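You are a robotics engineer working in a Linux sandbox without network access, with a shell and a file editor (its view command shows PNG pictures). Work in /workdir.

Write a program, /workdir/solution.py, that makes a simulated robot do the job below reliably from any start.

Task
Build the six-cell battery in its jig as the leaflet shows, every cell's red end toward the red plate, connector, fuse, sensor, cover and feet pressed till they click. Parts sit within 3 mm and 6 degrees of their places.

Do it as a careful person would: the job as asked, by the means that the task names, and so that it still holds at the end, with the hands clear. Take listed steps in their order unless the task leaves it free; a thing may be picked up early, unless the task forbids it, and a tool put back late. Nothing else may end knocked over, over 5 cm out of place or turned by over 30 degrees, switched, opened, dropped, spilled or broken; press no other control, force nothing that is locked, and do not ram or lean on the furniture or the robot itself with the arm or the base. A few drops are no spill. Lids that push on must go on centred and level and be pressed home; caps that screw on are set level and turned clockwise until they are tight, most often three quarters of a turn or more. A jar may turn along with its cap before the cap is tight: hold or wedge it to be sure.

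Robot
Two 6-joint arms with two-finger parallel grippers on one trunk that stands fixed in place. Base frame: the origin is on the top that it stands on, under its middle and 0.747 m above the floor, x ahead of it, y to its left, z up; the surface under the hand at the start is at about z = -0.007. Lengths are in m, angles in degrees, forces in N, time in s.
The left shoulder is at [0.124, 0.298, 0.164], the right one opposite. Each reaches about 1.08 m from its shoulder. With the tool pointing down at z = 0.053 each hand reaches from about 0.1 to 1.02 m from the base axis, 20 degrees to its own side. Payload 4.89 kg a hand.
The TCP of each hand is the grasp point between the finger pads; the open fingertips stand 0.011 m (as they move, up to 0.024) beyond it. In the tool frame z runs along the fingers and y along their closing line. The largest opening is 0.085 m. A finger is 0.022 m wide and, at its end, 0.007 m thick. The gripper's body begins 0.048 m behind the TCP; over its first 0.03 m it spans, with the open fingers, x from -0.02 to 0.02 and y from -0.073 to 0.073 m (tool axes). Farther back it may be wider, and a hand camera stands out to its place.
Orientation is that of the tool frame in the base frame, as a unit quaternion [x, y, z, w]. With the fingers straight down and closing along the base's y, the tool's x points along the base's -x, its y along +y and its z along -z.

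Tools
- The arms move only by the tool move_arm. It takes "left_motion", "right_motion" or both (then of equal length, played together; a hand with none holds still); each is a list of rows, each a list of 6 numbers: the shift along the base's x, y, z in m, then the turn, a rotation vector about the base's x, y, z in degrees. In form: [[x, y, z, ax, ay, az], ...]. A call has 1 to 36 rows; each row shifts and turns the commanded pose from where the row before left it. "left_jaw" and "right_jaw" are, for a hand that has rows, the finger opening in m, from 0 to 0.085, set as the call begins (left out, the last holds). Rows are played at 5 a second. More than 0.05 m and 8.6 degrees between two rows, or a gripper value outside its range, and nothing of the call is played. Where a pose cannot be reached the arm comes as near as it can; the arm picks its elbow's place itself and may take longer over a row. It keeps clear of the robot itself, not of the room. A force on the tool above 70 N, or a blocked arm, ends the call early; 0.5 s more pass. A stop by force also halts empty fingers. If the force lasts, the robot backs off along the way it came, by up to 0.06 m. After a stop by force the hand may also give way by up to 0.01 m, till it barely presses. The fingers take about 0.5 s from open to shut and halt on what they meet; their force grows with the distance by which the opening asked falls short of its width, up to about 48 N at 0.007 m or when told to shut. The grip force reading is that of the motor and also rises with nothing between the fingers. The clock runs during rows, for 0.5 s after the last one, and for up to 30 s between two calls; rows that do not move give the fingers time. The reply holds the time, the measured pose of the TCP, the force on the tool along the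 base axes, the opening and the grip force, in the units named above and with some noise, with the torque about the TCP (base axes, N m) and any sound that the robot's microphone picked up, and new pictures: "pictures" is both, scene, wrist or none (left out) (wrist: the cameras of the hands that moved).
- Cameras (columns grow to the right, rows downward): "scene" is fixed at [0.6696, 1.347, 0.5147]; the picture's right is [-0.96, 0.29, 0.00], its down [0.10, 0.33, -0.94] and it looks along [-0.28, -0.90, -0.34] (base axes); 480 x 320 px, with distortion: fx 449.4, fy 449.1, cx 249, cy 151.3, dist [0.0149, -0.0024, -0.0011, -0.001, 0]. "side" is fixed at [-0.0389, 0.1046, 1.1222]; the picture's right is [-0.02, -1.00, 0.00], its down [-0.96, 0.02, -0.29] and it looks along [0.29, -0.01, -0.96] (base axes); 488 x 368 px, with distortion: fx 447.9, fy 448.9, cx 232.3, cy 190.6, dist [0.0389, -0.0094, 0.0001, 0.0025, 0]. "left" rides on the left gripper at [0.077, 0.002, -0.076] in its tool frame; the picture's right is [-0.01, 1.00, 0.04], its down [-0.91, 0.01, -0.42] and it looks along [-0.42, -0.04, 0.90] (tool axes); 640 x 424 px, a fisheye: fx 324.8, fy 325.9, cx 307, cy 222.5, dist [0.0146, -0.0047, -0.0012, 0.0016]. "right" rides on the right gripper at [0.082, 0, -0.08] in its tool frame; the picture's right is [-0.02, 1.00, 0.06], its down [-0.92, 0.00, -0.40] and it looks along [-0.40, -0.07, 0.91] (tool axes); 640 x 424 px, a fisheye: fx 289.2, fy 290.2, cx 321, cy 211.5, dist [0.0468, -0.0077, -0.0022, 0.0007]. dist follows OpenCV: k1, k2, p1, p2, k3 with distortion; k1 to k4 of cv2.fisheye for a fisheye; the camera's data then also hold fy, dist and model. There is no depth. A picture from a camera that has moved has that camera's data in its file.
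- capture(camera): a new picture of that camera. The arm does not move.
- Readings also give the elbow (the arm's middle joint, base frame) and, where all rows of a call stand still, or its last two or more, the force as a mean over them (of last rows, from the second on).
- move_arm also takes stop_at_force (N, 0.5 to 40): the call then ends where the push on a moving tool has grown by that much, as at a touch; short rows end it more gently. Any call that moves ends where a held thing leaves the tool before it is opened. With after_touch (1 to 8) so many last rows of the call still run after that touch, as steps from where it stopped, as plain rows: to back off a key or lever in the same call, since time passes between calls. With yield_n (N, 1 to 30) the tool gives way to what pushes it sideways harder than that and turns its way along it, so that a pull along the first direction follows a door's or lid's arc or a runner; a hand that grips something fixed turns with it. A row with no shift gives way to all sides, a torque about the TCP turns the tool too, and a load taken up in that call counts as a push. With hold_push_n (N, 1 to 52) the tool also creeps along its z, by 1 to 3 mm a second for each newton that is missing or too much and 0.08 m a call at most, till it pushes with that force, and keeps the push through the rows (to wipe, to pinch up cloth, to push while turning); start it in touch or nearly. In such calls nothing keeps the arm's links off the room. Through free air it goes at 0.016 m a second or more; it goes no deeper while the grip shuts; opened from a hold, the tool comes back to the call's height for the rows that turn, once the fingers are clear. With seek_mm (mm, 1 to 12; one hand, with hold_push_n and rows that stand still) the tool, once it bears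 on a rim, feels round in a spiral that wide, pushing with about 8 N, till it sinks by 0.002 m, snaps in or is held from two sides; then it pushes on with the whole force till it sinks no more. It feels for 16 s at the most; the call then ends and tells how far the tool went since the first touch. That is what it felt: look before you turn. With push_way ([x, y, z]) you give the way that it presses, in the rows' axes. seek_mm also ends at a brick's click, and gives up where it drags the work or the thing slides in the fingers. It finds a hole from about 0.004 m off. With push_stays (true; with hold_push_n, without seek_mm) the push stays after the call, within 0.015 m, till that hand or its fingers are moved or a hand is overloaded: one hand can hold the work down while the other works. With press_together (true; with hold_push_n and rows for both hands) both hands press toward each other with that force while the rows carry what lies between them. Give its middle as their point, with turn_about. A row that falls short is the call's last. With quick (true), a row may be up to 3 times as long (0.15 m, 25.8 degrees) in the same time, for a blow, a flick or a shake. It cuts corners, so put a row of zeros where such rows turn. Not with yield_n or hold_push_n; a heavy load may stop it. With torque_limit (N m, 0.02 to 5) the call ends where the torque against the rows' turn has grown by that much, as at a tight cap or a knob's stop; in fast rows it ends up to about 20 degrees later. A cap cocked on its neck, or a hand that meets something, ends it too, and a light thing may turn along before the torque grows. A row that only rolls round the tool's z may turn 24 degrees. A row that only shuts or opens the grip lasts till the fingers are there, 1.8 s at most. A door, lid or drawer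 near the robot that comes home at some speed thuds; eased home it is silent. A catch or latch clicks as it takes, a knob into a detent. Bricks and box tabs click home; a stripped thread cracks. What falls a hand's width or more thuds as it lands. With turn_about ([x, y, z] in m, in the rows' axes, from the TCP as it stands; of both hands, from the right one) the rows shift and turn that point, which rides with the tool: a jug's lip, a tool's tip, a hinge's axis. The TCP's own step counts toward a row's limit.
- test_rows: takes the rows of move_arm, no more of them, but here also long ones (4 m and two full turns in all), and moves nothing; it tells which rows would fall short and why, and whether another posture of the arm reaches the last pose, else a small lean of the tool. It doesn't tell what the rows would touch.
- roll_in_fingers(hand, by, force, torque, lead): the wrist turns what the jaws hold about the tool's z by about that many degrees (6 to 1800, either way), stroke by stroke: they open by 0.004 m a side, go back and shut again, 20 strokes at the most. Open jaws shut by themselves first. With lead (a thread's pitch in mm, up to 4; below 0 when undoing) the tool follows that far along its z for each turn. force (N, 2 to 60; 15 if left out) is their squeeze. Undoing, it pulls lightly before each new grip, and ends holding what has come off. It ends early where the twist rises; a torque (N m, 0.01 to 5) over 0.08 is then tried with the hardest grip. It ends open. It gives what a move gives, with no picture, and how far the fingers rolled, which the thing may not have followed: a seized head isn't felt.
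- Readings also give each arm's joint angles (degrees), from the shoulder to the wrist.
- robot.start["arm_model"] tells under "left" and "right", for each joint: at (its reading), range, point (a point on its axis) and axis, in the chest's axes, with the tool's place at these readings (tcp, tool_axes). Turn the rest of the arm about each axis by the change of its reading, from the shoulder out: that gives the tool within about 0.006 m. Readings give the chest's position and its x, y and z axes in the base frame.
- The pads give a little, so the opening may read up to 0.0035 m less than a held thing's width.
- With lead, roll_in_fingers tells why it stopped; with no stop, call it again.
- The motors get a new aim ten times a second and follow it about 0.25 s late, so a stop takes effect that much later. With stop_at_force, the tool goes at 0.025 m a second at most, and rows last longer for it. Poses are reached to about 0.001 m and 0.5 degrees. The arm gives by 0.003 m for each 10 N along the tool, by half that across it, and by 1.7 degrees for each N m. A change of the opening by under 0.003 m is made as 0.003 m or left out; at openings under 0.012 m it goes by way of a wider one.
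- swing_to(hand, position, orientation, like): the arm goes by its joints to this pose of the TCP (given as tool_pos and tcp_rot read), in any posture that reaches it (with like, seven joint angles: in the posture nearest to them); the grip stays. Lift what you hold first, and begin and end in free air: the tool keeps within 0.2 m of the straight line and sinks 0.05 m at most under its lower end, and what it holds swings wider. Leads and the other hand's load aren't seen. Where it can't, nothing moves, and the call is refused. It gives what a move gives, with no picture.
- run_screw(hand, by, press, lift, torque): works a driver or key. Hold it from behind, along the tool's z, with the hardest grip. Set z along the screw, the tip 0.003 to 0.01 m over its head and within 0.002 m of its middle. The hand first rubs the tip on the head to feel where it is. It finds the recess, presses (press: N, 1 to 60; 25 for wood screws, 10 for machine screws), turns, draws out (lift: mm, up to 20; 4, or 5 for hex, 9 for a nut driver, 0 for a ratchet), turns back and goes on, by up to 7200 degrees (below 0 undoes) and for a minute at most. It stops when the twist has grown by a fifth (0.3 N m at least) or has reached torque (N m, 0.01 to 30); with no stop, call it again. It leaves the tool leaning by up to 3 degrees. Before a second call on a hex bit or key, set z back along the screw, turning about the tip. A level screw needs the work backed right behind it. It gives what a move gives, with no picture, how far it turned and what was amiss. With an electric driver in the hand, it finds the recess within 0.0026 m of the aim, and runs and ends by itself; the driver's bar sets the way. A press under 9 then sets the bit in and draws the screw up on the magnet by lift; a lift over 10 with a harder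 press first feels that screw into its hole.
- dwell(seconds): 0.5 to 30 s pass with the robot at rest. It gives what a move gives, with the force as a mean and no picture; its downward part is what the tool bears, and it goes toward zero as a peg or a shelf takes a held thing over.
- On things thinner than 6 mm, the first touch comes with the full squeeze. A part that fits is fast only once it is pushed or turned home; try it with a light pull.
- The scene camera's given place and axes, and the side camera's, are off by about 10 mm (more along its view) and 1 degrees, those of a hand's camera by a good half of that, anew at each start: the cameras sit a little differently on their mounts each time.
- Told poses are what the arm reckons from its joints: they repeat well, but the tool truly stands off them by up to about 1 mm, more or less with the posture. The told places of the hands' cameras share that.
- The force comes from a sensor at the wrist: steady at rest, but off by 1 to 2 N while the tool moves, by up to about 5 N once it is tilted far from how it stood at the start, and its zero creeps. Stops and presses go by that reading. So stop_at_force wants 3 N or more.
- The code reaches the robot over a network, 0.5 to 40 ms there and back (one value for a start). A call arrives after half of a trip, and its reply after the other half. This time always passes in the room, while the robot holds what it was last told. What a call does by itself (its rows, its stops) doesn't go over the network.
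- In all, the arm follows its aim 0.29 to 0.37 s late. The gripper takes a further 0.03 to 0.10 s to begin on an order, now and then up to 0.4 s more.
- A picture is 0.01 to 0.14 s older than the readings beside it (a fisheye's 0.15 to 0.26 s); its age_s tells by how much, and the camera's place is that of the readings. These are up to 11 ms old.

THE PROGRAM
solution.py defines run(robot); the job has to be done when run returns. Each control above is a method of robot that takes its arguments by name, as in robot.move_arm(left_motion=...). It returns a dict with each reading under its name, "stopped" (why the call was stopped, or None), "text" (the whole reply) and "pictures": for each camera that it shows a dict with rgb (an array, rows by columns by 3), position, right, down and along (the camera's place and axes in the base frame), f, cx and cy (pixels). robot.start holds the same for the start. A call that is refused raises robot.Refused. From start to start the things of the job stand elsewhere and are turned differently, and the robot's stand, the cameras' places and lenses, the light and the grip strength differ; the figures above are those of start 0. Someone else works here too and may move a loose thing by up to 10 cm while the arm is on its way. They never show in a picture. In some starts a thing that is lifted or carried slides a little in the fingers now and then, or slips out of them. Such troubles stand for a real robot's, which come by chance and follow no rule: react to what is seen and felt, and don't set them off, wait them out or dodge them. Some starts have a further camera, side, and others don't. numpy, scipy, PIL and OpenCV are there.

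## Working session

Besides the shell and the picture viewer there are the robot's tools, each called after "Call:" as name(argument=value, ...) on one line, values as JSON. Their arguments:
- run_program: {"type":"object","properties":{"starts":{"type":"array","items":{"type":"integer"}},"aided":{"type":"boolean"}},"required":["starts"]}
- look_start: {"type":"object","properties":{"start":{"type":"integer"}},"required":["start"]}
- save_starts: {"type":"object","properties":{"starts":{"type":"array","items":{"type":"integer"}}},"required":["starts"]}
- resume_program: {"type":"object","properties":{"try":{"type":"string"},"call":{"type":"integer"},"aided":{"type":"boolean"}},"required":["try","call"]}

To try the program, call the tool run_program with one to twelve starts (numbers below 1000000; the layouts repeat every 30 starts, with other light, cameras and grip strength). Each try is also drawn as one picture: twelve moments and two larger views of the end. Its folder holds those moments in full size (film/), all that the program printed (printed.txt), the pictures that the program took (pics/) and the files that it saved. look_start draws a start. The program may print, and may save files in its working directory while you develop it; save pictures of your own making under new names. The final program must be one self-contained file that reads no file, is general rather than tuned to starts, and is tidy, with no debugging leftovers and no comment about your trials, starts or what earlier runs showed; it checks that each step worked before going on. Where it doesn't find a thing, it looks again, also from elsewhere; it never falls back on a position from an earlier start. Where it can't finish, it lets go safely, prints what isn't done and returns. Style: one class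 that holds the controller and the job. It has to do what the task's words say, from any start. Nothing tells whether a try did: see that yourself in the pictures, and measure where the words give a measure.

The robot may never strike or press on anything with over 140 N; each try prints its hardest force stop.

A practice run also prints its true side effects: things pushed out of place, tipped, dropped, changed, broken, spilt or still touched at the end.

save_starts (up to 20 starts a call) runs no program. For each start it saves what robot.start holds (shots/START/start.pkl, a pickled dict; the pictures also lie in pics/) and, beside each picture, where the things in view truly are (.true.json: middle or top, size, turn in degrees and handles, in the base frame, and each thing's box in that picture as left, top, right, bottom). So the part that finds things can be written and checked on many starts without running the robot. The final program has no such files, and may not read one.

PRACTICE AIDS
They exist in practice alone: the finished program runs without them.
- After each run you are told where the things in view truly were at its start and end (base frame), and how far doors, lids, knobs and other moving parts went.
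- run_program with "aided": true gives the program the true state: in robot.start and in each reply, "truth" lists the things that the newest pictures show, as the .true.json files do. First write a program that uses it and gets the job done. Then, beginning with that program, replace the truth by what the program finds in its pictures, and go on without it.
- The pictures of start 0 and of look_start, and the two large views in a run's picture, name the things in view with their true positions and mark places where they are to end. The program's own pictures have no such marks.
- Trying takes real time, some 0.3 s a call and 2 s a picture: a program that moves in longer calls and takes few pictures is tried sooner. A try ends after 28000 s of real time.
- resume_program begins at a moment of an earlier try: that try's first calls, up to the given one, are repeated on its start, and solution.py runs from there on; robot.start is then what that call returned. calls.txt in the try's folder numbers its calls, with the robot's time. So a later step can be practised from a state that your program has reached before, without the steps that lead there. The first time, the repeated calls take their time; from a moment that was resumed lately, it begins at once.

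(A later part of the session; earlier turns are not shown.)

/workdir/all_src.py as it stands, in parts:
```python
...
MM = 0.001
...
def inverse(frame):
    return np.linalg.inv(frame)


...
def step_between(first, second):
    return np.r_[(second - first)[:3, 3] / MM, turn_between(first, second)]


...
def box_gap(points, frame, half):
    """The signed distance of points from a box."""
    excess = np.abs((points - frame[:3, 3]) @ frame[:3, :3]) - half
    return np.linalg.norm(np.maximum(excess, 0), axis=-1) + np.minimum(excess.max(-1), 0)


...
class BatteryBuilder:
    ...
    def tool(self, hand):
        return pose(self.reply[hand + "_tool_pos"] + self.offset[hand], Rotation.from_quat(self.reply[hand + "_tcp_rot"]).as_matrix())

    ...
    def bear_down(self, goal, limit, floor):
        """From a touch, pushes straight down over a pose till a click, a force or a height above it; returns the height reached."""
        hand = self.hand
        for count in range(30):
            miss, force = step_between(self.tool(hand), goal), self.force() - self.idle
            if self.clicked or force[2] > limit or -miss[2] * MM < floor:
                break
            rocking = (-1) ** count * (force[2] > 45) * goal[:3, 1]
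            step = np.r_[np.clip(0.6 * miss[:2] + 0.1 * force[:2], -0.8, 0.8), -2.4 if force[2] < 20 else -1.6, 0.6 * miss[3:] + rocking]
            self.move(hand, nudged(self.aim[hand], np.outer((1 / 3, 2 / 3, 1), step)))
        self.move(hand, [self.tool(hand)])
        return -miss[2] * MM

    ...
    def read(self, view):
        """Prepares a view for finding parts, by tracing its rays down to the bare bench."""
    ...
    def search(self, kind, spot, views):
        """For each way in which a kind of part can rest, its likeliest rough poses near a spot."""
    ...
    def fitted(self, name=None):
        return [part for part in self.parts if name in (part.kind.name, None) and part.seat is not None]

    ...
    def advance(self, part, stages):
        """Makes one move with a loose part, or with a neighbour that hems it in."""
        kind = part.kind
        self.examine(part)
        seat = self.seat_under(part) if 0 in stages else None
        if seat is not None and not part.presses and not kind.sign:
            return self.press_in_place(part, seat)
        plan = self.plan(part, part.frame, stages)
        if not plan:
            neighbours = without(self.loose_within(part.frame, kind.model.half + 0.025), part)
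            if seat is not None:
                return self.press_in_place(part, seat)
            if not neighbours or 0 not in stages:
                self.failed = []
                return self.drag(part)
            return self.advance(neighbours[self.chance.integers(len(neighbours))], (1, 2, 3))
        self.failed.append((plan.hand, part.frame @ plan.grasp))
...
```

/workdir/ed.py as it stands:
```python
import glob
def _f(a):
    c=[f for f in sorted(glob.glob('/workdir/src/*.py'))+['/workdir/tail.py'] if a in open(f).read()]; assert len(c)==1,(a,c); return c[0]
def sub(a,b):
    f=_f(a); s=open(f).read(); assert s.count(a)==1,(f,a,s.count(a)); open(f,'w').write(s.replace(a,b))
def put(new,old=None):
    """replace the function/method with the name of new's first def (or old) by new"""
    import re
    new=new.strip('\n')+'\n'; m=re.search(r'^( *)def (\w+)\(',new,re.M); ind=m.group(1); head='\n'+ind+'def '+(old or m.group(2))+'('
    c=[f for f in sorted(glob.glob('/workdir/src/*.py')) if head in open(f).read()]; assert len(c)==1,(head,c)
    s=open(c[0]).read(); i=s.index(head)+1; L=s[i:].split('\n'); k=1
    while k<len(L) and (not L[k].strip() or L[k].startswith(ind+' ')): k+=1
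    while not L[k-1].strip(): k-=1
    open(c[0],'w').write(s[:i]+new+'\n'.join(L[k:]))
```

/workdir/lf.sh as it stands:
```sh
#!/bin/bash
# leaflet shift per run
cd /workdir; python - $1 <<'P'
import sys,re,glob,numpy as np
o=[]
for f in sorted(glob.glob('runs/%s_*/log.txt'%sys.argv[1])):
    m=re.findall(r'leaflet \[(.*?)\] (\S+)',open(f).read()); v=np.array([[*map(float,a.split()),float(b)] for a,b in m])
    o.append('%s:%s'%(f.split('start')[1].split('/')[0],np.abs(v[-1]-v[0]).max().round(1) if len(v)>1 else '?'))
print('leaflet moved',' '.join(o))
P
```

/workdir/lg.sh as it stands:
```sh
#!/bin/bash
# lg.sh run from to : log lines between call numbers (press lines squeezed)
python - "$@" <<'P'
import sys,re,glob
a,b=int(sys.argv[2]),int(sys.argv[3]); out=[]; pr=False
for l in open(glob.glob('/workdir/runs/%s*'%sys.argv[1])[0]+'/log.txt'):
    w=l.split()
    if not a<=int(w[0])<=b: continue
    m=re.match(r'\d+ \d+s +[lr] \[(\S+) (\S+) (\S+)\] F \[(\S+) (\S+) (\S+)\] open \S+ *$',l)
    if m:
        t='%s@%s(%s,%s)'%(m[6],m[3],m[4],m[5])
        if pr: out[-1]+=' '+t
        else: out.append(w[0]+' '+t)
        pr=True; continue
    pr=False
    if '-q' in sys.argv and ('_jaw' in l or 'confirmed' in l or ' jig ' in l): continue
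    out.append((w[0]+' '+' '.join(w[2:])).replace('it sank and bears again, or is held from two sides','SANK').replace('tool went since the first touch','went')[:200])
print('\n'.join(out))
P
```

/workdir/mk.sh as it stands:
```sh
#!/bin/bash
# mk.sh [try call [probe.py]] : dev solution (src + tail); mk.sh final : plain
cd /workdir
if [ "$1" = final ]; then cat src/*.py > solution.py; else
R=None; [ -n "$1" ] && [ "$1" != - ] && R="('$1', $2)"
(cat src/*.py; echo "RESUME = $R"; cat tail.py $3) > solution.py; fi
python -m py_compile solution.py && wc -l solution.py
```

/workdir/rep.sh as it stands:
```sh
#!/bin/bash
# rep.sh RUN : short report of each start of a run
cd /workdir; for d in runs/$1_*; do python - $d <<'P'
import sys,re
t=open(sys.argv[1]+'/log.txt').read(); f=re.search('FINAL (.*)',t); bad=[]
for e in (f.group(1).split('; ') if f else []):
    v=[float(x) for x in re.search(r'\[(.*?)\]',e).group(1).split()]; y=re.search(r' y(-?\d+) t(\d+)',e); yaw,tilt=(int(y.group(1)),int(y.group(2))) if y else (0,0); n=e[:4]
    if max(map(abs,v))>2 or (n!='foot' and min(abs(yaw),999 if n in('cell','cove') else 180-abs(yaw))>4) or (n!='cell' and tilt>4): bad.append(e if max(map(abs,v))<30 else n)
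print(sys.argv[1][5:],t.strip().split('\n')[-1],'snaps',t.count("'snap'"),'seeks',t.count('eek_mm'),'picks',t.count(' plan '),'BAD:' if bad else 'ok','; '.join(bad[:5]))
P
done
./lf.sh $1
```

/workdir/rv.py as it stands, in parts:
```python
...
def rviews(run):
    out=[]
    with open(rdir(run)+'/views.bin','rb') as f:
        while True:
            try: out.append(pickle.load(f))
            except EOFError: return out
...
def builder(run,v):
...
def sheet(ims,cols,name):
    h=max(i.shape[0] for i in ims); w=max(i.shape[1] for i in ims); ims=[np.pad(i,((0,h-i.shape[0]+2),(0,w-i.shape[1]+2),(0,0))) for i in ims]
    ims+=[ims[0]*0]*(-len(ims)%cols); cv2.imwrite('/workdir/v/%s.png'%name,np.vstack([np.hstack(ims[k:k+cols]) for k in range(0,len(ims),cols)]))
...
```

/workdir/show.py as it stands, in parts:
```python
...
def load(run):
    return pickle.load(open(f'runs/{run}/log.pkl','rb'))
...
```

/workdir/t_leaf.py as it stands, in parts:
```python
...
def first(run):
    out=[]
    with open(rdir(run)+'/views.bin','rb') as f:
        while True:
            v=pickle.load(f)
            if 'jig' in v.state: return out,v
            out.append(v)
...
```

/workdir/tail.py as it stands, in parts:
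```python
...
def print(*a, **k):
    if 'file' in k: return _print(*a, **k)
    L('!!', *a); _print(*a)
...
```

```bash
cd /workdir; python - <<'E'
import glob,re,numpy as np,collections,json
D=collections.defaultdict(list)
for f in sorted(glob.glob('runs/0[23]*_*/log.txt')):
    t=open(f).read(); m=re.search('FINAL (.*)',t); s=re.search(r'scale (\S+)',t)
    if not m or 'battery is built' not in t or not s: continue
    for e in m.group(1).split('; '):
        v=[float(x) for x in re.search(r'\[(.*?)\]',e).group(1).split()]
        if max(map(abs,v))<4 and e[:4] in('fuse','foot','cove','conn','sens'): D[e[:4]].append((v[2],float(s[1]),int(e.split(' t')[-1]),f[5:18]))
for k,v in D.items(): z=np.array([x[0] for x in v]); print(k,len(v),'mean %.2f sd %.2f'%(z.mean(),z.std()),np.percentile(z,[0,10,50,90,100]),'tilted',[(x[0],x[3]) for x in v if x[2]][:8])
print({k for f in glob.glob('shots/0/pics/*.true.json') for t in (lambda j: j if isinstance(j,list) else j.get('things',[j]))(json.load(open(f))) for k in t})
E
n=$(grep "== fuse" runs/030_start109/log.txt | tail -1 | cut -d' ' -f1); ./lg.sh 030_start109 $n $((n+75)) | cut -c1-170 | sed -n '/load/,/==/p'
```

```text
conn 43 mean 0.80 sd 0.52 [-0.4   0.3   0.6   1.58  1.8 ] tilted [(1.6, '020_start62/l'), (1.7, '020_start63/l'), (0.5, '020_start66/l'), (1.6, '021_start71/l'), (1.8, '021_start73/l'), (0.3, '023_start77/l'), (0.6, '024_start80/l'), (0.4, '027_start119/')]
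fuse 40 mean 0.94 sd 0.63 [0.1  0.2  1.1  1.47 2.3 ] tilted [(1.1, '020_start64/l'), (1.3, '020_start65/l'), (2.1, '021_start67/l'), (1.3, '021_start70/l'), (1.1, '023_start76/l'), (0.1, '023_start77/l'), (0.4, '024_start103/'), (1.1, '024_start82/l')]
sens 34 mean 0.62 sd 0.47 [0.1  0.13 0.35 1.3  1.3 ] tilted []
cove 43 mean 1.04 sd 0.48 [0.   0.34 1.2  1.7  1.8 ] tilted []
foot 41 mean 1.77 sd 0.36 [1.1 1.4 1.7 2.2 2.6] tilted []
{'box', 'centre', 'foot_top_z', 'name', 'size', 'yaw', 'tilt'}
680 load [0.4 -0 0.2 0 0.6 -0] sup None est-true [-0.4 -0.2 -0] yaw 0 tilt 1
680 jig [0.2 -0.3 0.5 -0 -0 0] shell [-0.7 -0.1 0.1]
684 lower 4.9 err [0.8 -0.2 4.9]
688 9@47.4(3,2) 13@46.4(2,-0) 15@44.8(2,0)
694 l [333.3 23.9 42.9] F [2 -0 16] open 7.5/32 {'heard': 'snap'}
697 l ft_jaw 0.0118 [333.3 23.9 43] F [0 -0 -0] open 11.6/0
701 == sensor [38.1 -201.3 0.1] wall 1081
```

```bash
cd /workdir && python - <<'E'
from ed import *
sub("""        hand = self.hand
        for count in range(30):
            miss, force = step_between(self.tool(hand), goal), self.force() - self.idle
            if self.clicked or force[2] > limit or -miss[2] * MM < floor:
                break
""", """        hand, home = self.hand, False
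        for count in range(30):
            miss, force = step_between(self.tool(hand), goal), self.force() - self.idle
            if home or force[2] > (min(limit, 25) if self.clicked else limit) or -miss[2] * MM < floor:
                break
            home = self.clicked
""")
sub("pushes straight down over a pose till a click, a force or a height above it;", "pushes straight down over a pose till just past a click, or to a force or a height;")
sub("""        plan = self.plan(part, part.frame, stages)
""", """        misses = sum(box_gap(tool[:3, 3], part.frame, kind.model.half) < 0.03 for _, tool in self.failed)
        awkward = seat is None and misses % 4 > 1 and kind.model.half[0] < 0.1
        plan = self.plan(part, part.frame, sorted(stages, key=lambda stage: awkward and stage == 0))
""")
sub('"""Makes one move with a loose part, or with a neighbour that hems it in."""', '"""Makes one move with a loose part, or with a neighbour that hems it in; one that is hard to take goes to a free spot first."""')
E
./mk.sh
```

```text
2230 solution.py
```

Call:
run_program(starts=[113,114,115,116,117,118,138], aided=true)

```text
start 113: the program ran to its end; ended at 1376 s after 1147 calls; force stops 0; side effects: none; picture: runs/031_start113/film.png
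truly, at the start (base frame, m): battery shell middle [0.402, 0.347, 0.013], turned -58.0 degrees; minus plate middle [0.456, 0.049, 0.006], turned 119.0 degrees; link plate middle [0.367, 0.539, 0.006], turned 123.0 degrees; link plate middle [0.169, 0.365, 0.006], turned 2.0 degrees; plus plate middle [0.579, 0.306, 0.006], turned -151.0 degrees; battery cell middle [0.357, -0.139, 0.013], turned 87.0 degrees; battery cell middle [0.326, -0.433, 0.007], turned -104.0 degrees; battery cell middle [0.172, -0.097, 0.007], turned -98.0 degrees; battery cell middle [0.484, -0.47, 0.007], turned -145.0 degrees; battery cell middle [0.563, -0.247, 0.007], turned -110.0 degrees; battery cell middle [0.431, -0.049, 0.007], turned -151.0 degrees; protection board middle [0.428, -0.214, 0.012], turned -85.0 degrees; battery connector middle [0.24, -0.262, 0.007], turned 158.0 degrees; thermal fuse middle [0.243, -0.418, 0.001], turned -150.0 degrees; heat sensor middle [0.149, 0.02, 0.001], turned -23.0 degrees; battery cover middle [0.245, 0.207, 0.008], turned -92.0 degrees
truly, at the end (base frame, m): battery shell middle [0.327, 0.058, 0.017], turned -91.0 degrees; minus plate middle [0.325, 0.164, 0.019], turned 89.0 degrees; link plate middle [0.321, 0.022, 0.019], turned -91.0 degrees; link plate middle [0.323, 0.093, 0.019], turned -91.0 degrees; plus plate middle [0.32, -0.048, 0.019], turned 89.0 degrees; battery cell middle [0.332, -0.013, 0.019], turned -91.0 degrees; battery cell middle [0.312, 0.129, 0.02], turned -91.0 degrees; battery cell middle [0.334, 0.128, 0.02], turned -91.0 degrees; battery cell middle [0.311, 0.058, 0.019], turned -91.0 degrees; battery cell middle [0.31, -0.013, 0.019], turned -91.0 degrees; battery cell middle [0.332, 0.057, 0.019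], turned -91.0 degrees; protection board middle [0.35, 0.101, 0.019], turned -91.0 degrees; battery connector middle [0.349, 0.039, 0.021], turned -91.0 degrees; heat sensor middle [0.348, -0.013, 0.019], turned -92.0 degrees; battery cover middle [0.327, 0.058, 0.026], turned -91.0 degrees; rubber foot middle [0.351, 0.15, 0.033], turned 57.0 degrees
The battery is built.

start 114: the program ran to its end; ended at 3301 s after 2330 calls; force stops 0; side effects: six link0 on the floor; six link1 on the floor; six link2 on the floor; picture: runs/031_start114/film.png
truly, at the start (base frame, m): battery shell middle [0.339, 0.244, 0.009], turned -82.0 degrees; minus plate middle [0.174, -0.154, 0.002], turned 30.0 degrees; link plate middle [0.092, 0.286, -0.004], turned 41.0 degrees; link plate middle [0.175, 0.156, 0.008], turned 48.0 degrees; plus plate middle [-0.003, 0.142, 0.002], turned -107.0 degrees; battery cell middle [0.241, -0.259, 0.003], turned -11.0 degrees; battery cell middle [0.367, -0.031, 0.003], turned 158.0 degrees; battery cell middle [0.237, -0.374, 0.009], turned -94.0 degrees; battery cell middle [0.4, -0.178, 0.003], turned 9.0 degrees; battery cell middle [0.338, -0.243, 0.003], turned 175.0 degrees; battery cell middle [0.373, -0.618, 0.003], turned 85.0 degrees; protection board middle [0.56, -0.387, 0.003], turned 180.0 degrees; battery connector middle [0.294, -0.333, 0.005], turned 39.0 degrees; thermal fuse middle [0.367, -0.538, 0.004], turned -158.0 degrees; heat sensor middle [0.213, -0.457, -0.002], turned -6.0 degrees; battery cover middle [0.238, 0.213, 0.006], turned 108.0 degrees
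truly, at the end (base frame, m): battery shell middle [0.181, -0.219, 0.003], turned 87.0 degrees; minus plate middle [-0.504, 0.143, -0.744], turned 175.0 degrees; link plate middle [-0.666, -0.401, -0.744], turned 93.0 degrees; link plate middle [-0.981, -0.32, -0.744], turned -93.0 degrees; plus plate middle [0.026, -0.176, -0.004], turned -138.0 degrees; battery cell middle [0.245, -0.259, 0.003], turned -9.0 degrees; battery cell middle [0.367, -0.031, 0.003], turned 158.0 degrees; battery cell middle [0.27, -0.023, 0.013], turned -79.0 degrees; battery cell middle [0.4, -0.178, 0.003], turned 9.0 degrees; battery cell middle [0.338, -0.243, 0.003], turned 175.0 degrees; battery cell middle [0.373, -0.618, 0.003], turned 85.0 degrees; protection board middle [0.127, -0.259, -0.003], turned -93.0 degrees; battery connector middle [0.16, -0.199, 0.007], turned 87.0 degrees; thermal fuse middle [0.161, -0.17, 0.006], turned 87.0 degrees; heat sensor middle [0.163, -0.148, 0.005], turned 87.0 degrees; battery cover middle [0.238, 0.213, 0.006], turned 108.0 degrees
cell: the cell isn't home in its seat
cell: the cell isn't home in its seat
cell: the cell isn't home in its seat
cell: the cell isn't home in its seat
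cell: the cell isn't home in its seat
cell: the cell isn't home in its seat
cell: the cell isn't home in its seat
cell: the cell isn't home in its seat
cell: the cell isn't home in its seat
cell: the cell isn't home in its seat
cell: the cell isn't home in its seat
cell: the cell isn't home in its seat
cell: the cell isn't home in its seat
cell: the cell isn't home in its seat
cell: the cell isn't home in its seat
cell: the cell isn't home in its seat
cell: the cell isn't home in its seat
cell: the cell isn't home in its seat
cell: the cell isn't home in its seat
cell: the cell isn't home in its seat
cell: the cell isn't home in its seat
cell: the cell isn't home in its seat
cell: the cell isn't home in its seat
cell: the cell isn't home in its seat
cell: the cell isn't home in its seat
cell: the cell isn't home in its seat
cell: the cell isn't home in its seat
cell: the cell isn't home in its seat
cell: the cell isn't home in its seat
cell: the cell isn't home in its seat
cell: the cell isn't home in its seat
cell: the cell isn't home in its seat
cell: the cell isn't home in its seat
cell: the cell isn't home in its seat
cell: the cell isn't home in its seat
cell: the cell isn't home in its seat
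cell: the cell isn't home in its seat
cell: the cell isn't home in its seat
cell: the cell isn't home in its seat
cell: the cell isn't home in its seat
cell: the cell isn't home in its seat
cell: the cell isn't home in its seat
cell: the cell isn't home in its seat
cell: the cell isn't home in its seat
cell: the cell isn't home in its seat
cell: the cell isn't home in its seat
cell: the cell isn't home in its seat
cell: the cell isn't home in its seat
cell: the cell isn't home in its seat
cell: the cell isn't home in its seat
cell: the cell isn't home in its seat
cell: the cell isn't home in its seat
cell: the cell isn't home in its seat
cell: the cell isn't home in its seat
cell: the cell isn't home in its seat
cell: the cell isn't home in its seat
Stopping: the cell couldn't be fitted
Not fitted: cell, cover, foot

start 115: the program ran to its end; ended at 1312 s after 1109 calls; force stops 0; side effects: none; picture: runs/031_start115/film.png
truly, at the start (base frame, m): battery shell middle [0.519, 0.235, 0.008], turned -127.0 degrees; minus plate middle [0.124, 0.181, 0.003], turned 77.0 degrees; link plate middle [0.24, 0.411, 0.003], turned 53.0 degrees; link plate middle [0.2, 0.026, 0.003], turned 55.0 degrees; plus plate middle [0.127, 0.246, 0.003], turned 98.0 degrees; battery cell middle [0.372, -0.272, 0.012], turned -102.0 degrees; battery cell middle [0.635, -0.351, 0.003], turned 108.0 degrees; battery cell middle [0.259, -0.404, 0.01], turned 30.0 degrees; battery cell middle [0.417, -0.11, 0.003], turned -80.0 degrees; battery cell middle [0.352, -0.492, 0.01], turned -175.0 degrees; battery cell middle [0.488, -0.551, 0.01], turned 47.0 degrees; protection board middle [0.3, -0.565, 0.01], turned 24.0 degrees; battery connector middle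 [0.237, -0.185, -0.002], turned 137.0 degrees; thermal fuse middle [0.391, -0.337, 0.004], turned -128.0 degrees; heat sensor middle [0.226, -0.307, -0.002], turned 110.0 degrees; battery cover middle [0.312, 0.207, 0.008], turned -80.0 degrees
truly, at the end (base frame, m): battery shell middle [0.334, -0.103, 0.014], turned -86.0 degrees; minus plate middle [0.322, 0.008, 0.016], turned 94.0 degrees; link plate middle [0.331, -0.141, 0.016], turned -87.0 degrees; link plate middle [0.326, -0.067, 0.016], turned 94.0 degrees; plus plate middle [0.336, -0.215, 0.016], turned -87.0 degrees; battery cell middle [0.344, -0.177, 0.017], turned -86.0 degrees; battery cell middle [0.317, -0.104, 0.017], turned -86.0 degrees; battery cell middle [0.336, -0.029, 0.017], turned -86.0 degrees; battery cell middle [0.312, -0.031, 0.017], turned -86.0 degrees; battery cell middle [0.34, -0.103, 0.017], turned -86.0 degrees; battery cell middle [0.322, -0.179, 0.017], turned -86.0 degrees; protection board middle [0.354, -0.056, 0.017], turned 94.0 degrees; battery connector middle [0.358, -0.121, 0.019], turned -87.0 degrees; thermal fuse middle [0.36, -0.152, 0.017], turned -87.0 degrees; heat sensor middle [0.362, -0.175, 0.017], turned -86.0 degrees; battery cover middle [0.334, -0.103, 0.024], turned -86.0 degrees
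cell: the right arm stopped short: stopped in row 7 (right hand): the held thing left the tool; the commanded pose is now the measured one
cell: the cell wasn't where it had been seen
The battery is built.

start 116: the program ran to its end; ended at 1330 s after 1103 calls; force stops 0; side effects: none; picture: runs/031_start116/film.png
truly, at the start (base frame, m): battery shell middle [0.512, 0.34, 0.014], turned -88.0 degrees; minus plate middle [0.431, 0.054, 0.007], turned 177.0 degrees; link plate middle [0.263, 0.18, 0.012], turned -103.0 degrees; link plate middle [0.448, -0.016, 0.007], turned 71.0 degrees; plus plate middle [0.325, 0.393, 0.013], turned 97.0 degrees; battery cell middle [0.153, -0.095, 0.008], turned -179.0 degrees; battery cell middle [0.083, -0.193, 0.008], turned 9.0 degrees; battery cell middle [0.287, -0.543, 0.008], turned 152.0 degrees; battery cell middle [0.46, -0.14, 0.008], turned 108.0 degrees; battery cell middle [0.327, -0.267, 0.013], turned -114.0 degrees; battery cell middle [0.219, -0.444, 0.013], turned -111.0 degrees; protection board middle [0.187, -0.329, 0.002], turned 90.0 degrees; battery connector middle [0.317, -0.354, 0.008], turned 93.0 degrees; thermal fuse middle [0.53, -0.349, 0.003], turned 10.0 degrees; heat sensor middle [0.451, -0.541, 0.003], turned 153.0 degrees; battery cover middle [0.418, 0.262, 0.011], turned 90.0 degrees
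truly, at the end (base frame, m): battery shell middle [0.333, -0.03, 0.017], turned -98.0 degrees; minus plate middle [0.342, 0.069, 0.019], turned 82.0 degrees; link plate middle [0.333, 0.003, 0.019], turned 82.0 degrees; link plate middle [0.323, -0.062, 0.019], turned 82.0 degrees; plus plate middle [0.314, -0.128, 0.019], turned -98.0 degrees; battery cell middle [0.318, -0.028, 0.02], turned -98.0 degrees; battery cell middle [0.338, -0.03, 0.02], turned -98.0 degrees; battery cell middle [0.328, -0.097, 0.02], turned -98.0 degrees; battery cell middle [0.308, -0.094, 0.02], turned -98.0 degrees; battery cell middle [0.327, 0.038, 0.02], turned -98.0 degrees; battery cell middle [0.348, 0.035, 0.02], turned -98.0 degrees; protection board middle [0.359, 0.008, 0.02], turned 82.0 degrees; battery connector middle [0.351, -0.049, 0.021], turned -98.0 degrees; thermal fuse middle [0.347, -0.077, 0.019], turned -98.0 degrees; heat sensor middle [0.344, -0.098, 0.02], turned -98.0 degrees; battery cover middle [0.333, -0.03, 0.026], turned -98.0 degrees
board: the fingers didn't close on the board
cover: the left arm stopped short: stopped in row 10 (left hand): the held thing left the tool; the commanded pose is now the measured one
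The battery is built.

start 117: the program ran to its end; ended at 1446 s after 1168 calls; force stops 0; side effects: none; picture: runs/031_start117/film.png
truly, at the start (base frame, m): battery shell middle [0.478, 0.208, 0.006], turned -104.0 degrees; minus plate middle [0.219, 0.285, -0.001], turned -169.0 degrees; link plate middle [0.234, 0.449, -0.001], turned -15.0 degrees; link plate middle [0.292, 0.276, 0.005], turned 139.0 degrees; plus plate middle [0.388, 0.482, 0.003], turned -10.0 degrees; battery cell middle [0.108, -0.016, 0.0], turned -92.0 degrees; battery cell middle [0.412, 0.092, 0.0], turned 124.0 degrees; battery cell middle [0.285, -0.406, 0.006], turned 174.0 degrees; battery cell middle [0.148, -0.281, 0.006], turned 83.0 degrees; battery cell middle [0.358, -0.059, 0.0], turned 74.0 degrees; battery cell middle [0.406, -0.428, 0.004], turned 4.0 degrees; protection board middle [0.431, -0.278, 0.005], turned 158.0 degrees; battery connector middle [0.177, -0.006, -0.006], turned -109.0 degrees; thermal fuse middle [0.19, -0.379, 0.001], turned 27.0 degrees; heat sensor middle [0.166, -0.1, -0.006], turned 155.0 degrees; battery cover middle [0.376, 0.329, 0.003], turned 75.0 degrees
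truly, at the end (base frame, m): battery shell middle [0.303, 0.024, 0.011], turned -100.0 degrees; minus plate middle [0.317, 0.135, 0.013], turned -100.0 degrees; link plate middle [0.304, 0.062, 0.013], turned 80.0 degrees; battery cell middle [0.322, 0.096, 0.013], turned -100.0 degrees; battery cell middle [0.308, 0.023, 0.013], turned -101.0 degrees; battery cell middle [0.286, 0.027, 0.013], turned -100.0 degrees; battery cell middle [0.299, 0.1, 0.013], turned -101.0 degrees; battery cell middle [0.295, -0.05, 0.013], turned -100.0 degrees; battery cell middle [0.272, -0.046, 0.013], turned -100.0 degrees; protection board middle [0.333, 0.065, 0.013], turned 79.0 degrees; battery connector middle [0.321, 0.002, 0.015], turned -101.0 degrees; thermal fuse middle [0.316, -0.029, 0.013], turned -101.0 degrees; heat sensor middle [0.312, -0.052, 0.013], turned -101.0 degrees; battery cover middle [0.303, 0.024, 0.02], turned -100.0 degrees; rubber foot middle [0.307, -0.075, 0.028], turned 43.0 degrees; rubber foot middle [0.342, 0.116, 0.028], turned 78.0 degrees
link plate: the right arm can't go that way
cell: the fingers didn't close on the cell
cell: the cell wasn't where it had been seen
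The battery is built.

start 118: the program ran to its end; ended at 1336 s after 1107 calls; force stops 0; side effects: none; picture: runs/031_start118/film.png
truly, at the start (base frame, m): battery shell middle [0.266, 0.373, 0.009], turned 103.0 degrees; minus plate middle [0.2, -0.075, 0.002], turned -10.0 degrees; link plate middle [0.212, 0.332, 0.008], turned -41.0 degrees; link plate middle [0.076, 0.159, 0.002], turned 107.0 degrees; plus plate middle [0.211, 0.274, 0.008], turned 54.0 degrees; battery cell middle [0.283, -0.284, 0.008], turned -84.0 degrees; battery cell middle [0.207, -0.339, 0.002], turned -72.0 degrees; battery cell middle [0.128, -0.047, 0.002], turned -88.0 degrees; battery cell middle [0.415, -0.48, 0.008], turned -131.0 degrees; battery cell middle [0.474, -0.078, 0.002], turned -91.0 degrees; battery cell middle [0.68, -0.296, 0.002], turned -23.0 degrees; protection board middle [0.466, -0.155, 0.002], turned 23.0 degrees; battery connector middle [0.415, -0.555, -0.003], turned 144.0 degrees; thermal fuse middle [0.363, -0.355, 0.003], turned -91.0 degrees; heat sensor middle [0.586, -0.465, -0.003], turned -128.0 degrees; battery cover middle [0.365, 0.299, 0.005], turned -77.0 degrees
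truly, at the end (base frame, m): battery shell middle [0.314, -0.048, 0.013], turned -79.0 degrees; minus plate middle [0.287, 0.055, 0.014], turned 101.0 degrees; link plate middle [0.315, -0.083, 0.014], turned 101.0 degrees; link plate middle [0.301, -0.014, 0.014], turned 101.0 degrees; plus plate middle [0.329, -0.153, 0.014], turned 101.0 degrees; battery cell middle [0.284, 0.018, 0.015], turned -79.0 degrees; battery cell middle [0.305, 0.022, 0.015], turned -79.0 degrees; battery cell middle [0.319, -0.047, 0.015], turned -79.0 degrees; battery cell middle [0.298, -0.051, 0.015], turned -79.0 degrees; battery cell middle [0.333, -0.116, 0.015], turned -79.0 degrees; battery cell middle [0.312, -0.12, 0.015], turned -79.0 degrees; protection board middle [0.326, -0.001, 0.015], turned -79.0 degrees; battery connector middle [0.338, -0.061, 0.017], turned -79.0 degrees; thermal fuse middle [0.344, -0.09, 0.016], turned -79.0 degrees; battery cover middle [0.314, -0.048, 0.021], turned -79.0 degrees; rubber foot middle [0.316, 0.047, 0.029], turned -48.0 degrees
The battery is built.

start 138: the program ran to its end; ended at 1841 s after 1382 calls; force stops 0; side effects: none; picture: runs/031_start138/film.png
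truly, at the start (base frame, m): battery shell middle [0.395, 0.246, 0.01], turned -92.0 degrees; minus plate middle [0.086, 0.038, 0.003], turned -60.0 degrees; link plate middle [0.491, 0.394, 0.002], turned -96.0 degrees; link plate middle [0.306, 0.125, 0.009], turned 143.0 degrees; plus plate middle [0.194, 0.31, 0.003], turned 3.0 degrees; battery cell middle [0.234, -0.494, 0.01], turned 104.0 degrees; battery cell middle [0.388, -0.336, 0.01], turned -80.0 degrees; battery cell middle [0.301, -0.545, 0.004], turned -165.0 degrees; battery cell middle [0.417, -0.25, 0.01], turned 4.0 degrees; battery cell middle [0.487, -0.566, 0.004], turned 44.0 degrees; battery cell middle [0.172, -0.371, 0.007], turned -30.0 degrees; protection board middle [0.448, 0.024, 0.004], turned -79.0 degrees; battery connector middle [0.263, -0.278, 0.006], turned 111.0 degrees; thermal fuse middle [0.159, -0.491, -0.001], turned 72.0 degrees; heat sensor middle [0.338, -0.27, 0.005], turned 126.0 degrees; battery cover middle [0.554, 0.24, 0.006], turned -33.0 degrees
truly, at the end (base frame, m): battery shell middle [0.318, -0.053, 0.014], turned -96.0 degrees; minus plate middle [0.324, 0.05, 0.016], turned 84.0 degrees; plus plate middle [0.303, -0.156, 0.016], turned -96.0 degrees; battery cell middle [0.309, 0.016, 0.017], turned -96.0 degrees; battery cell middle [0.316, -0.123, 0.017], turned -96.0 degrees; battery cell middle [0.303, -0.052, 0.017], turned -96.0 degrees; battery cell middle [0.331, 0.014, 0.017], turned -96.0 degrees; battery cell middle [0.296, -0.121, 0.017], turned -96.0 degrees; battery cell middle [0.324, -0.054, 0.017], turned -96.0 degrees; protection board middle [0.344, -0.013, 0.017], turned -96.0 degrees; battery connector middle [0.338,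 -0.073, 0.018], turned 84.0 degrees; thermal fuse middle [0.335, -0.102, 0.017], turned -96.0 degrees; heat sensor middle [0.333, -0.123, 0.016], turned -96.0 degrees; battery cover middle [0.318, -0.053, 0.023], turned -96.0 degrees; rubber foot middle [0.348, 0.034, 0.03], turned -131.0 degrees; rubber foot middle [0.33, -0.145, 0.03], turned -51.0 degrees
cell: the left arm can't go that way
cell: the right arm can't go that way
cell: the left arm can't go that way
cell: the right arm can't go that way
cell: the left arm can't go that way
cell: the right arm can't go that way
cell: the left arm can't go that way
cell: the right arm can't go that way
cell: the right arm can't go that way
cell: the right arm can't go that way
cell: the fingers didn't close on the cell
cell: the cell wasn't where it had been seen
The battery is built.
```

```bash
cd /workdir; ./rep.sh 031; n=$(grep "== sensor" runs/031_start114/log.txt | head -1 | cut -d' ' -f1); m=$(grep "isn't home" runs/031_start114/log.txt | head -1 | cut -d' ' -f1); ./lg.sh 031_start114 $((n-45)) $((m+3)) | cut -c1-200
```

```text
031_start113 1146 1376s done wall 1519 cpu 218 snaps 6 seeks 0 picks 22 ok 
031_start114 2329 3300s done wall 3444 cpu 998 snaps 3 seeks 0 picks 14 BAD: shel; minu; link; link; plus
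031_start115 1108 1312s done wall 1529 cpu 244 snaps 6 seeks 0 picks 22 ok 
031_start116 1102 1329s done wall 1481 cpu 220 snaps 6 seeks 0 picks 23 ok 
031_start117 1167 1446s done wall 1650 cpu 256 snaps 6 seeks 0 picks 25 ok 
031_start118 1106 1335s done wall 1571 cpu 243 snaps 6 seeks 0 picks 21 ok 
031_start138 1381 1841s done wall 1865 cpu 311 snaps 6 seeks 0 picks 35 ok 
leaflet moved 113:0.4 114:0.8 115:0.6 116:0.5 117:0.4 118:0.3 138:0.4
551 == fuse [376.8 41.6 2.4] wall 940
560 examined up [0 0 1] est-true [-0.2 0.7 0.4] yaw 2 tilt 0
560 plan left seat 0 w 8/20 tilt 0>0 tip [4 0 -0.3] [307.1 -136.2 14.8]
563 confirmed [-0.3 -0.1 0 0 0 -2.8] est-true [-0.5 0.6 0.4] yaw -1 tilt 0
564 l ft_jaw 0.0198 [380.6 41.8 84.3] F [0 -1 0] open 19.2/0
568 lower None err [0.4 -0.1 0.2]
569 l ft_jaw 0 [380.7 41.4 26.6] F [-0 -1 0] open 8.0/78
577 load [-0.4 -0 -0.4 0 0.8 -0] sup None est-true [-0.2 0.2 0.1] yaw 0 tilt 0
577 jig [-0.3 -0.3 0.6 0 0 0] shell [-0.5 -0.2 -0]
581 lower 3.7 err [0.6 -0.1 3.7]
585 10@44.1(1,3) 13@43.2(-1,0)
589 l [307.6 -140.5 39.7] F [2 1 11] open 8.0/77 {'heard': 'snap'}
592 l ft_jaw 0.0118 [307.6 -140.5 39.9] F [-0 -1 1] open 11.2/0
596 == sensor [212.1 -456.9 -2.4] wall 983
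603 test left hand would fall short: row 26 (row 26: the arm would meet the robot's body; short by 0.015 m and 6.0 degrees; no clear posture reaches the last pose from here; it does with the tool turn
609 examined up [0 1 0] est-true [0.2 0.5 -0.4] yaw 1 tilt 90
609 plan right seat None w 12/24 tilt 60>30 tip [-0 6.4 -0.8] [367.1 39.7 2.4]
615 confirmed [-0.5 -0.2 0 0 -0 -0] est-true [-0.2 0.3 -0.4] yaw 1 tilt 90
616 r ht_jaw 0.0239 [208.2 -511.4 82] F [1 -1 0] open 23.6/0
620 lower -1.0 err [-0.2 -1.1 -1]
623 r ht_jaw 0.0039 [210.9 -478 15.3] F [0 -2 2] open 12.0/53
628 load [-0.7 -0 1 0 -0.4 -0] sup None est-true [-0.1 1.2 0.4] yaw 1 tilt 1
630 lower -0.4 err [0.2 -0.3 -0.4]
631 r ht_jaw 0.0159 [367.4 20.6 23.8] F [1 -1 0] open 15.6/0
633 == sensor [367.1 39.7 2.4] wall 1025
642 examined up [0 -0 1] est-true [-0.3 0.8 0.4] yaw -0 tilt 0
642 plan right seat 0 w 8/20 tilt 0>0 tip [0 0 -0.3] [311.1 -157.8 14.8]
646 confirmed [-0 -0.3 0 0 -0 1] est-true [-0.4 0.5 0.4] yaw 1 tilt 0
647 r ht_jaw 0.0198 [367 38.8 84.3] F [1 -0 -1] open 19.6/0
651 lower None err [0.3 0.3 0.1]
652 r ht_jaw 0 [367.1 38.8 26.5] F [1 -0 1] open 8.0/78
660 load [0.2 0 0 -0 0.7 0] sup None est-true [-0.4 0.3 -0.5] yaw -0 tilt 1
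660 jig [0.4 -0.4 0.2 0 -0 -0.1] shell [-0.6 -0.3 -0.1]
664 lower None err [0.3 -0.4 0.3]
666 10@40.3(-1,-2) 14@40.2(0,-2) 19@40.1(1,-1) 28@40(0,-2) 31@39.9(1,-0) 36@39.8(0,-1) 39@39.8(3,-3) 44@39.6(1,-0)
682 r [311.6 -157.9 39] F [2 1 47] open 7.6/78 {'heard': 'snap'}
685 r ht_jaw 0.0118 [311.5 -157.9 39.2] F [0 -1 1] open 12.4/0
689 == cell [236.5 -374.2 8.7] wall 1082
701 l ft_jaw 0.085 [237.6 -358 152.7] F [-0 -1 0] open 85.2/0 {'heard': 'thud'}
702 l ft_jaw 0.085 [242.4 -370.8 80.5] F [-1 -1 -0] open 85.2/0 {'heard': 'thud, thud, thud, thud'}
702 examined up [0 -0 1] est-true [-0.1 0.1 -0.3] yaw 0 tilt 8
702 plan right seat 0 w 65/77 tilt 16>0 tip [-0 0.3 1.1] [268.6 -23.2 15.4]
708 confirmed [-0 -0.5 0 -0 -0 0.1] est-true [-0.2 -0.3 -0.3] yaw 0 tilt 8
709 r ht_jaw 0.0766 [252.7 -375 86.4] F [1 0 -0] open 76.8/0
713 lower None err [0.1 -0.2 -0.6]
714 r ht_jaw 0.0566 [242.2 -374.8 26.2] F [-0 0 -1] open 64.4/47
723 load [-0.8 -0 1.5 0 0.1 -0] sup None est-true [-1.6 0.4 -1.5] yaw -0 tilt 23
723 jig [-0 -0.4 0.1 -0 0 -0.1] shell [-1 -0.3 -0.1]
727 lower None err [0.1 -0.6 -0.5]
730 r ht_jaw 0.0686 [269.6 -23.8 41.1] F [1 -1 -0] open 68.4/0
736 lower None err [-0.1 0.4 -2.9]
740 !! cell: the cell isn't home in its seat
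741 r ht_jaw 0.006 [268.1 -23.4 84.2] F [1 -0 -1] open 6.0/0
```

```bash
cd /workdir && cat vw.py | head -20; python - <<'E'
from rv import *
V=[v for v in rviews('031_start114') if 655<v.n<730]
for v in V:
    print(v.n,v.tag,v.hand,(v.tool[:3,3]*1000).round(),(v.other[:3,3]*1000).round(),[(t['name'][-6:],(np.array(t['centre'])*1000).astype(int).tolist(),t['yaw'],t['tilt']) for t in v.truth if 'shell' in t['name'] or 'sensor' in t['name']])
v=V[0]; B=builder('031_start114',v); print(B.scale,(inverse(B.fitted('shell')[0].frame)@v.tool).round(4))
sheet([cv2.imdecode(v.png,1)[...,::-1] for v in V[:4]],2,'x')
E
sed -n '683,704p' runs/031_start114/calls.txt | tr '\n' ';'
```

```text
"""vw.py run n1 n2 ... : crops round the shell (or -a whole pictures) of views with those call numbers"""
from rv import *
args=[a for a in sys.argv[2:] if not a.startswith('-')]
V=[v for v in rviews(sys.argv[1]) if any((int(a.split(':')[0])<=v.n<=int(a.split(':')[-1])) for a in args)]
ims=[]
for v in V:
    B=builder(sys.argv[1],v); wake(v)
    if '-a' in sys.argv: a=gam(v.image[:,:,::-1],.7).copy()
    else:
        P=project(v,placed(B.jig,CORNERS*[.12,.04,.02]+[0,0,.02])); lo=np.clip(P.min(0),0,[640,424]).astype(int); hi=np.clip(P.max(0),0,[640,424]).astype(int)
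        a=gam(v.image[lo[1]:hi[1],lo[0]:hi[0],::-1],.7); k=min(640/a.shape[1],480/a.shape[0]); a=cv2.resize(a,None,fx=k,fy=k,interpolation=cv2.INTER_CUBIC)
    cv2.putText(a,'%d %s'%(v.n,v.tag),(3,14),0,.5,(0,255,255)); ims.append(a)
sheet(ims,2 if len(ims)<5 else 3,'x')
660 insert right [ 311. -158.   56.] [305. 285. 541.] [(' shell', [277, -95, 13], -79.0, 0), ('sensor', [311, -158, 32], -79.0, 1)]
695 examine left [ 255. -378.   78.] [ 183. -171.  540.] [(' shell', [139, -228, 513], 35.0, 0), ('sensor', [184, -171, 516], 35.0, 1)]
698 examine left [ 237. -355.   79.] [ 183. -171.  540.] [(' shell', [139, -228, 513], 35.0, 1), ('sensor', [184, -171, 516], 35.0, 1)]
702 examine left [ 243. -371.   80.] [ 183. -171.  540.] [(' shell', [181, -219, 3], 87.0, 0), ('sensor', [163, -148, 5], 87.0, 0)]
708 pick right [ 253. -374.   87.] [304. 285. 540.] [(' shell', [181, -219, 3], 87.0, 0), ('sensor', [163, -148, 5], 87.0, 0)]
723 insert right [268. -23.  58.] [304. 285. 540.] [(' shell', [181, -219, 3], 87.0, 0), ('sensor', [163, -148, 5], 87.0, 0)]
0.9931248993562694 [[-1.    0.   -0.    0.07]
 [ 0.    1.    0.    0.02]
 [ 0.    0.   -1.    0.04]
 [ 0.    0.    0.    1.  ]]
683 883.6 s test_rows;684 884.5 s move_arm;685 885.7 s move_arm;686 885.7 s test_rows;687 886.5 s move_arm;688 886.5 s test_rows;689 887.4 s move_arm;690 887.9 s test_rows;691 888.0 s test_rows;692 891.8 s move_arm;693 891.8 s test_rows;694 891.8 s test_rows;695 898.4 s move_arm;696 899.2 s test_rows;697 899.2 s test_rows;698 903.2 s move_arm;699 904.0 s test_rows;700 904.0 s test_rows;701 906.1 s move_arm;702 913.9 s move_arm;703 916.8 s test_rows;704 916.9 s test_rows;
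```

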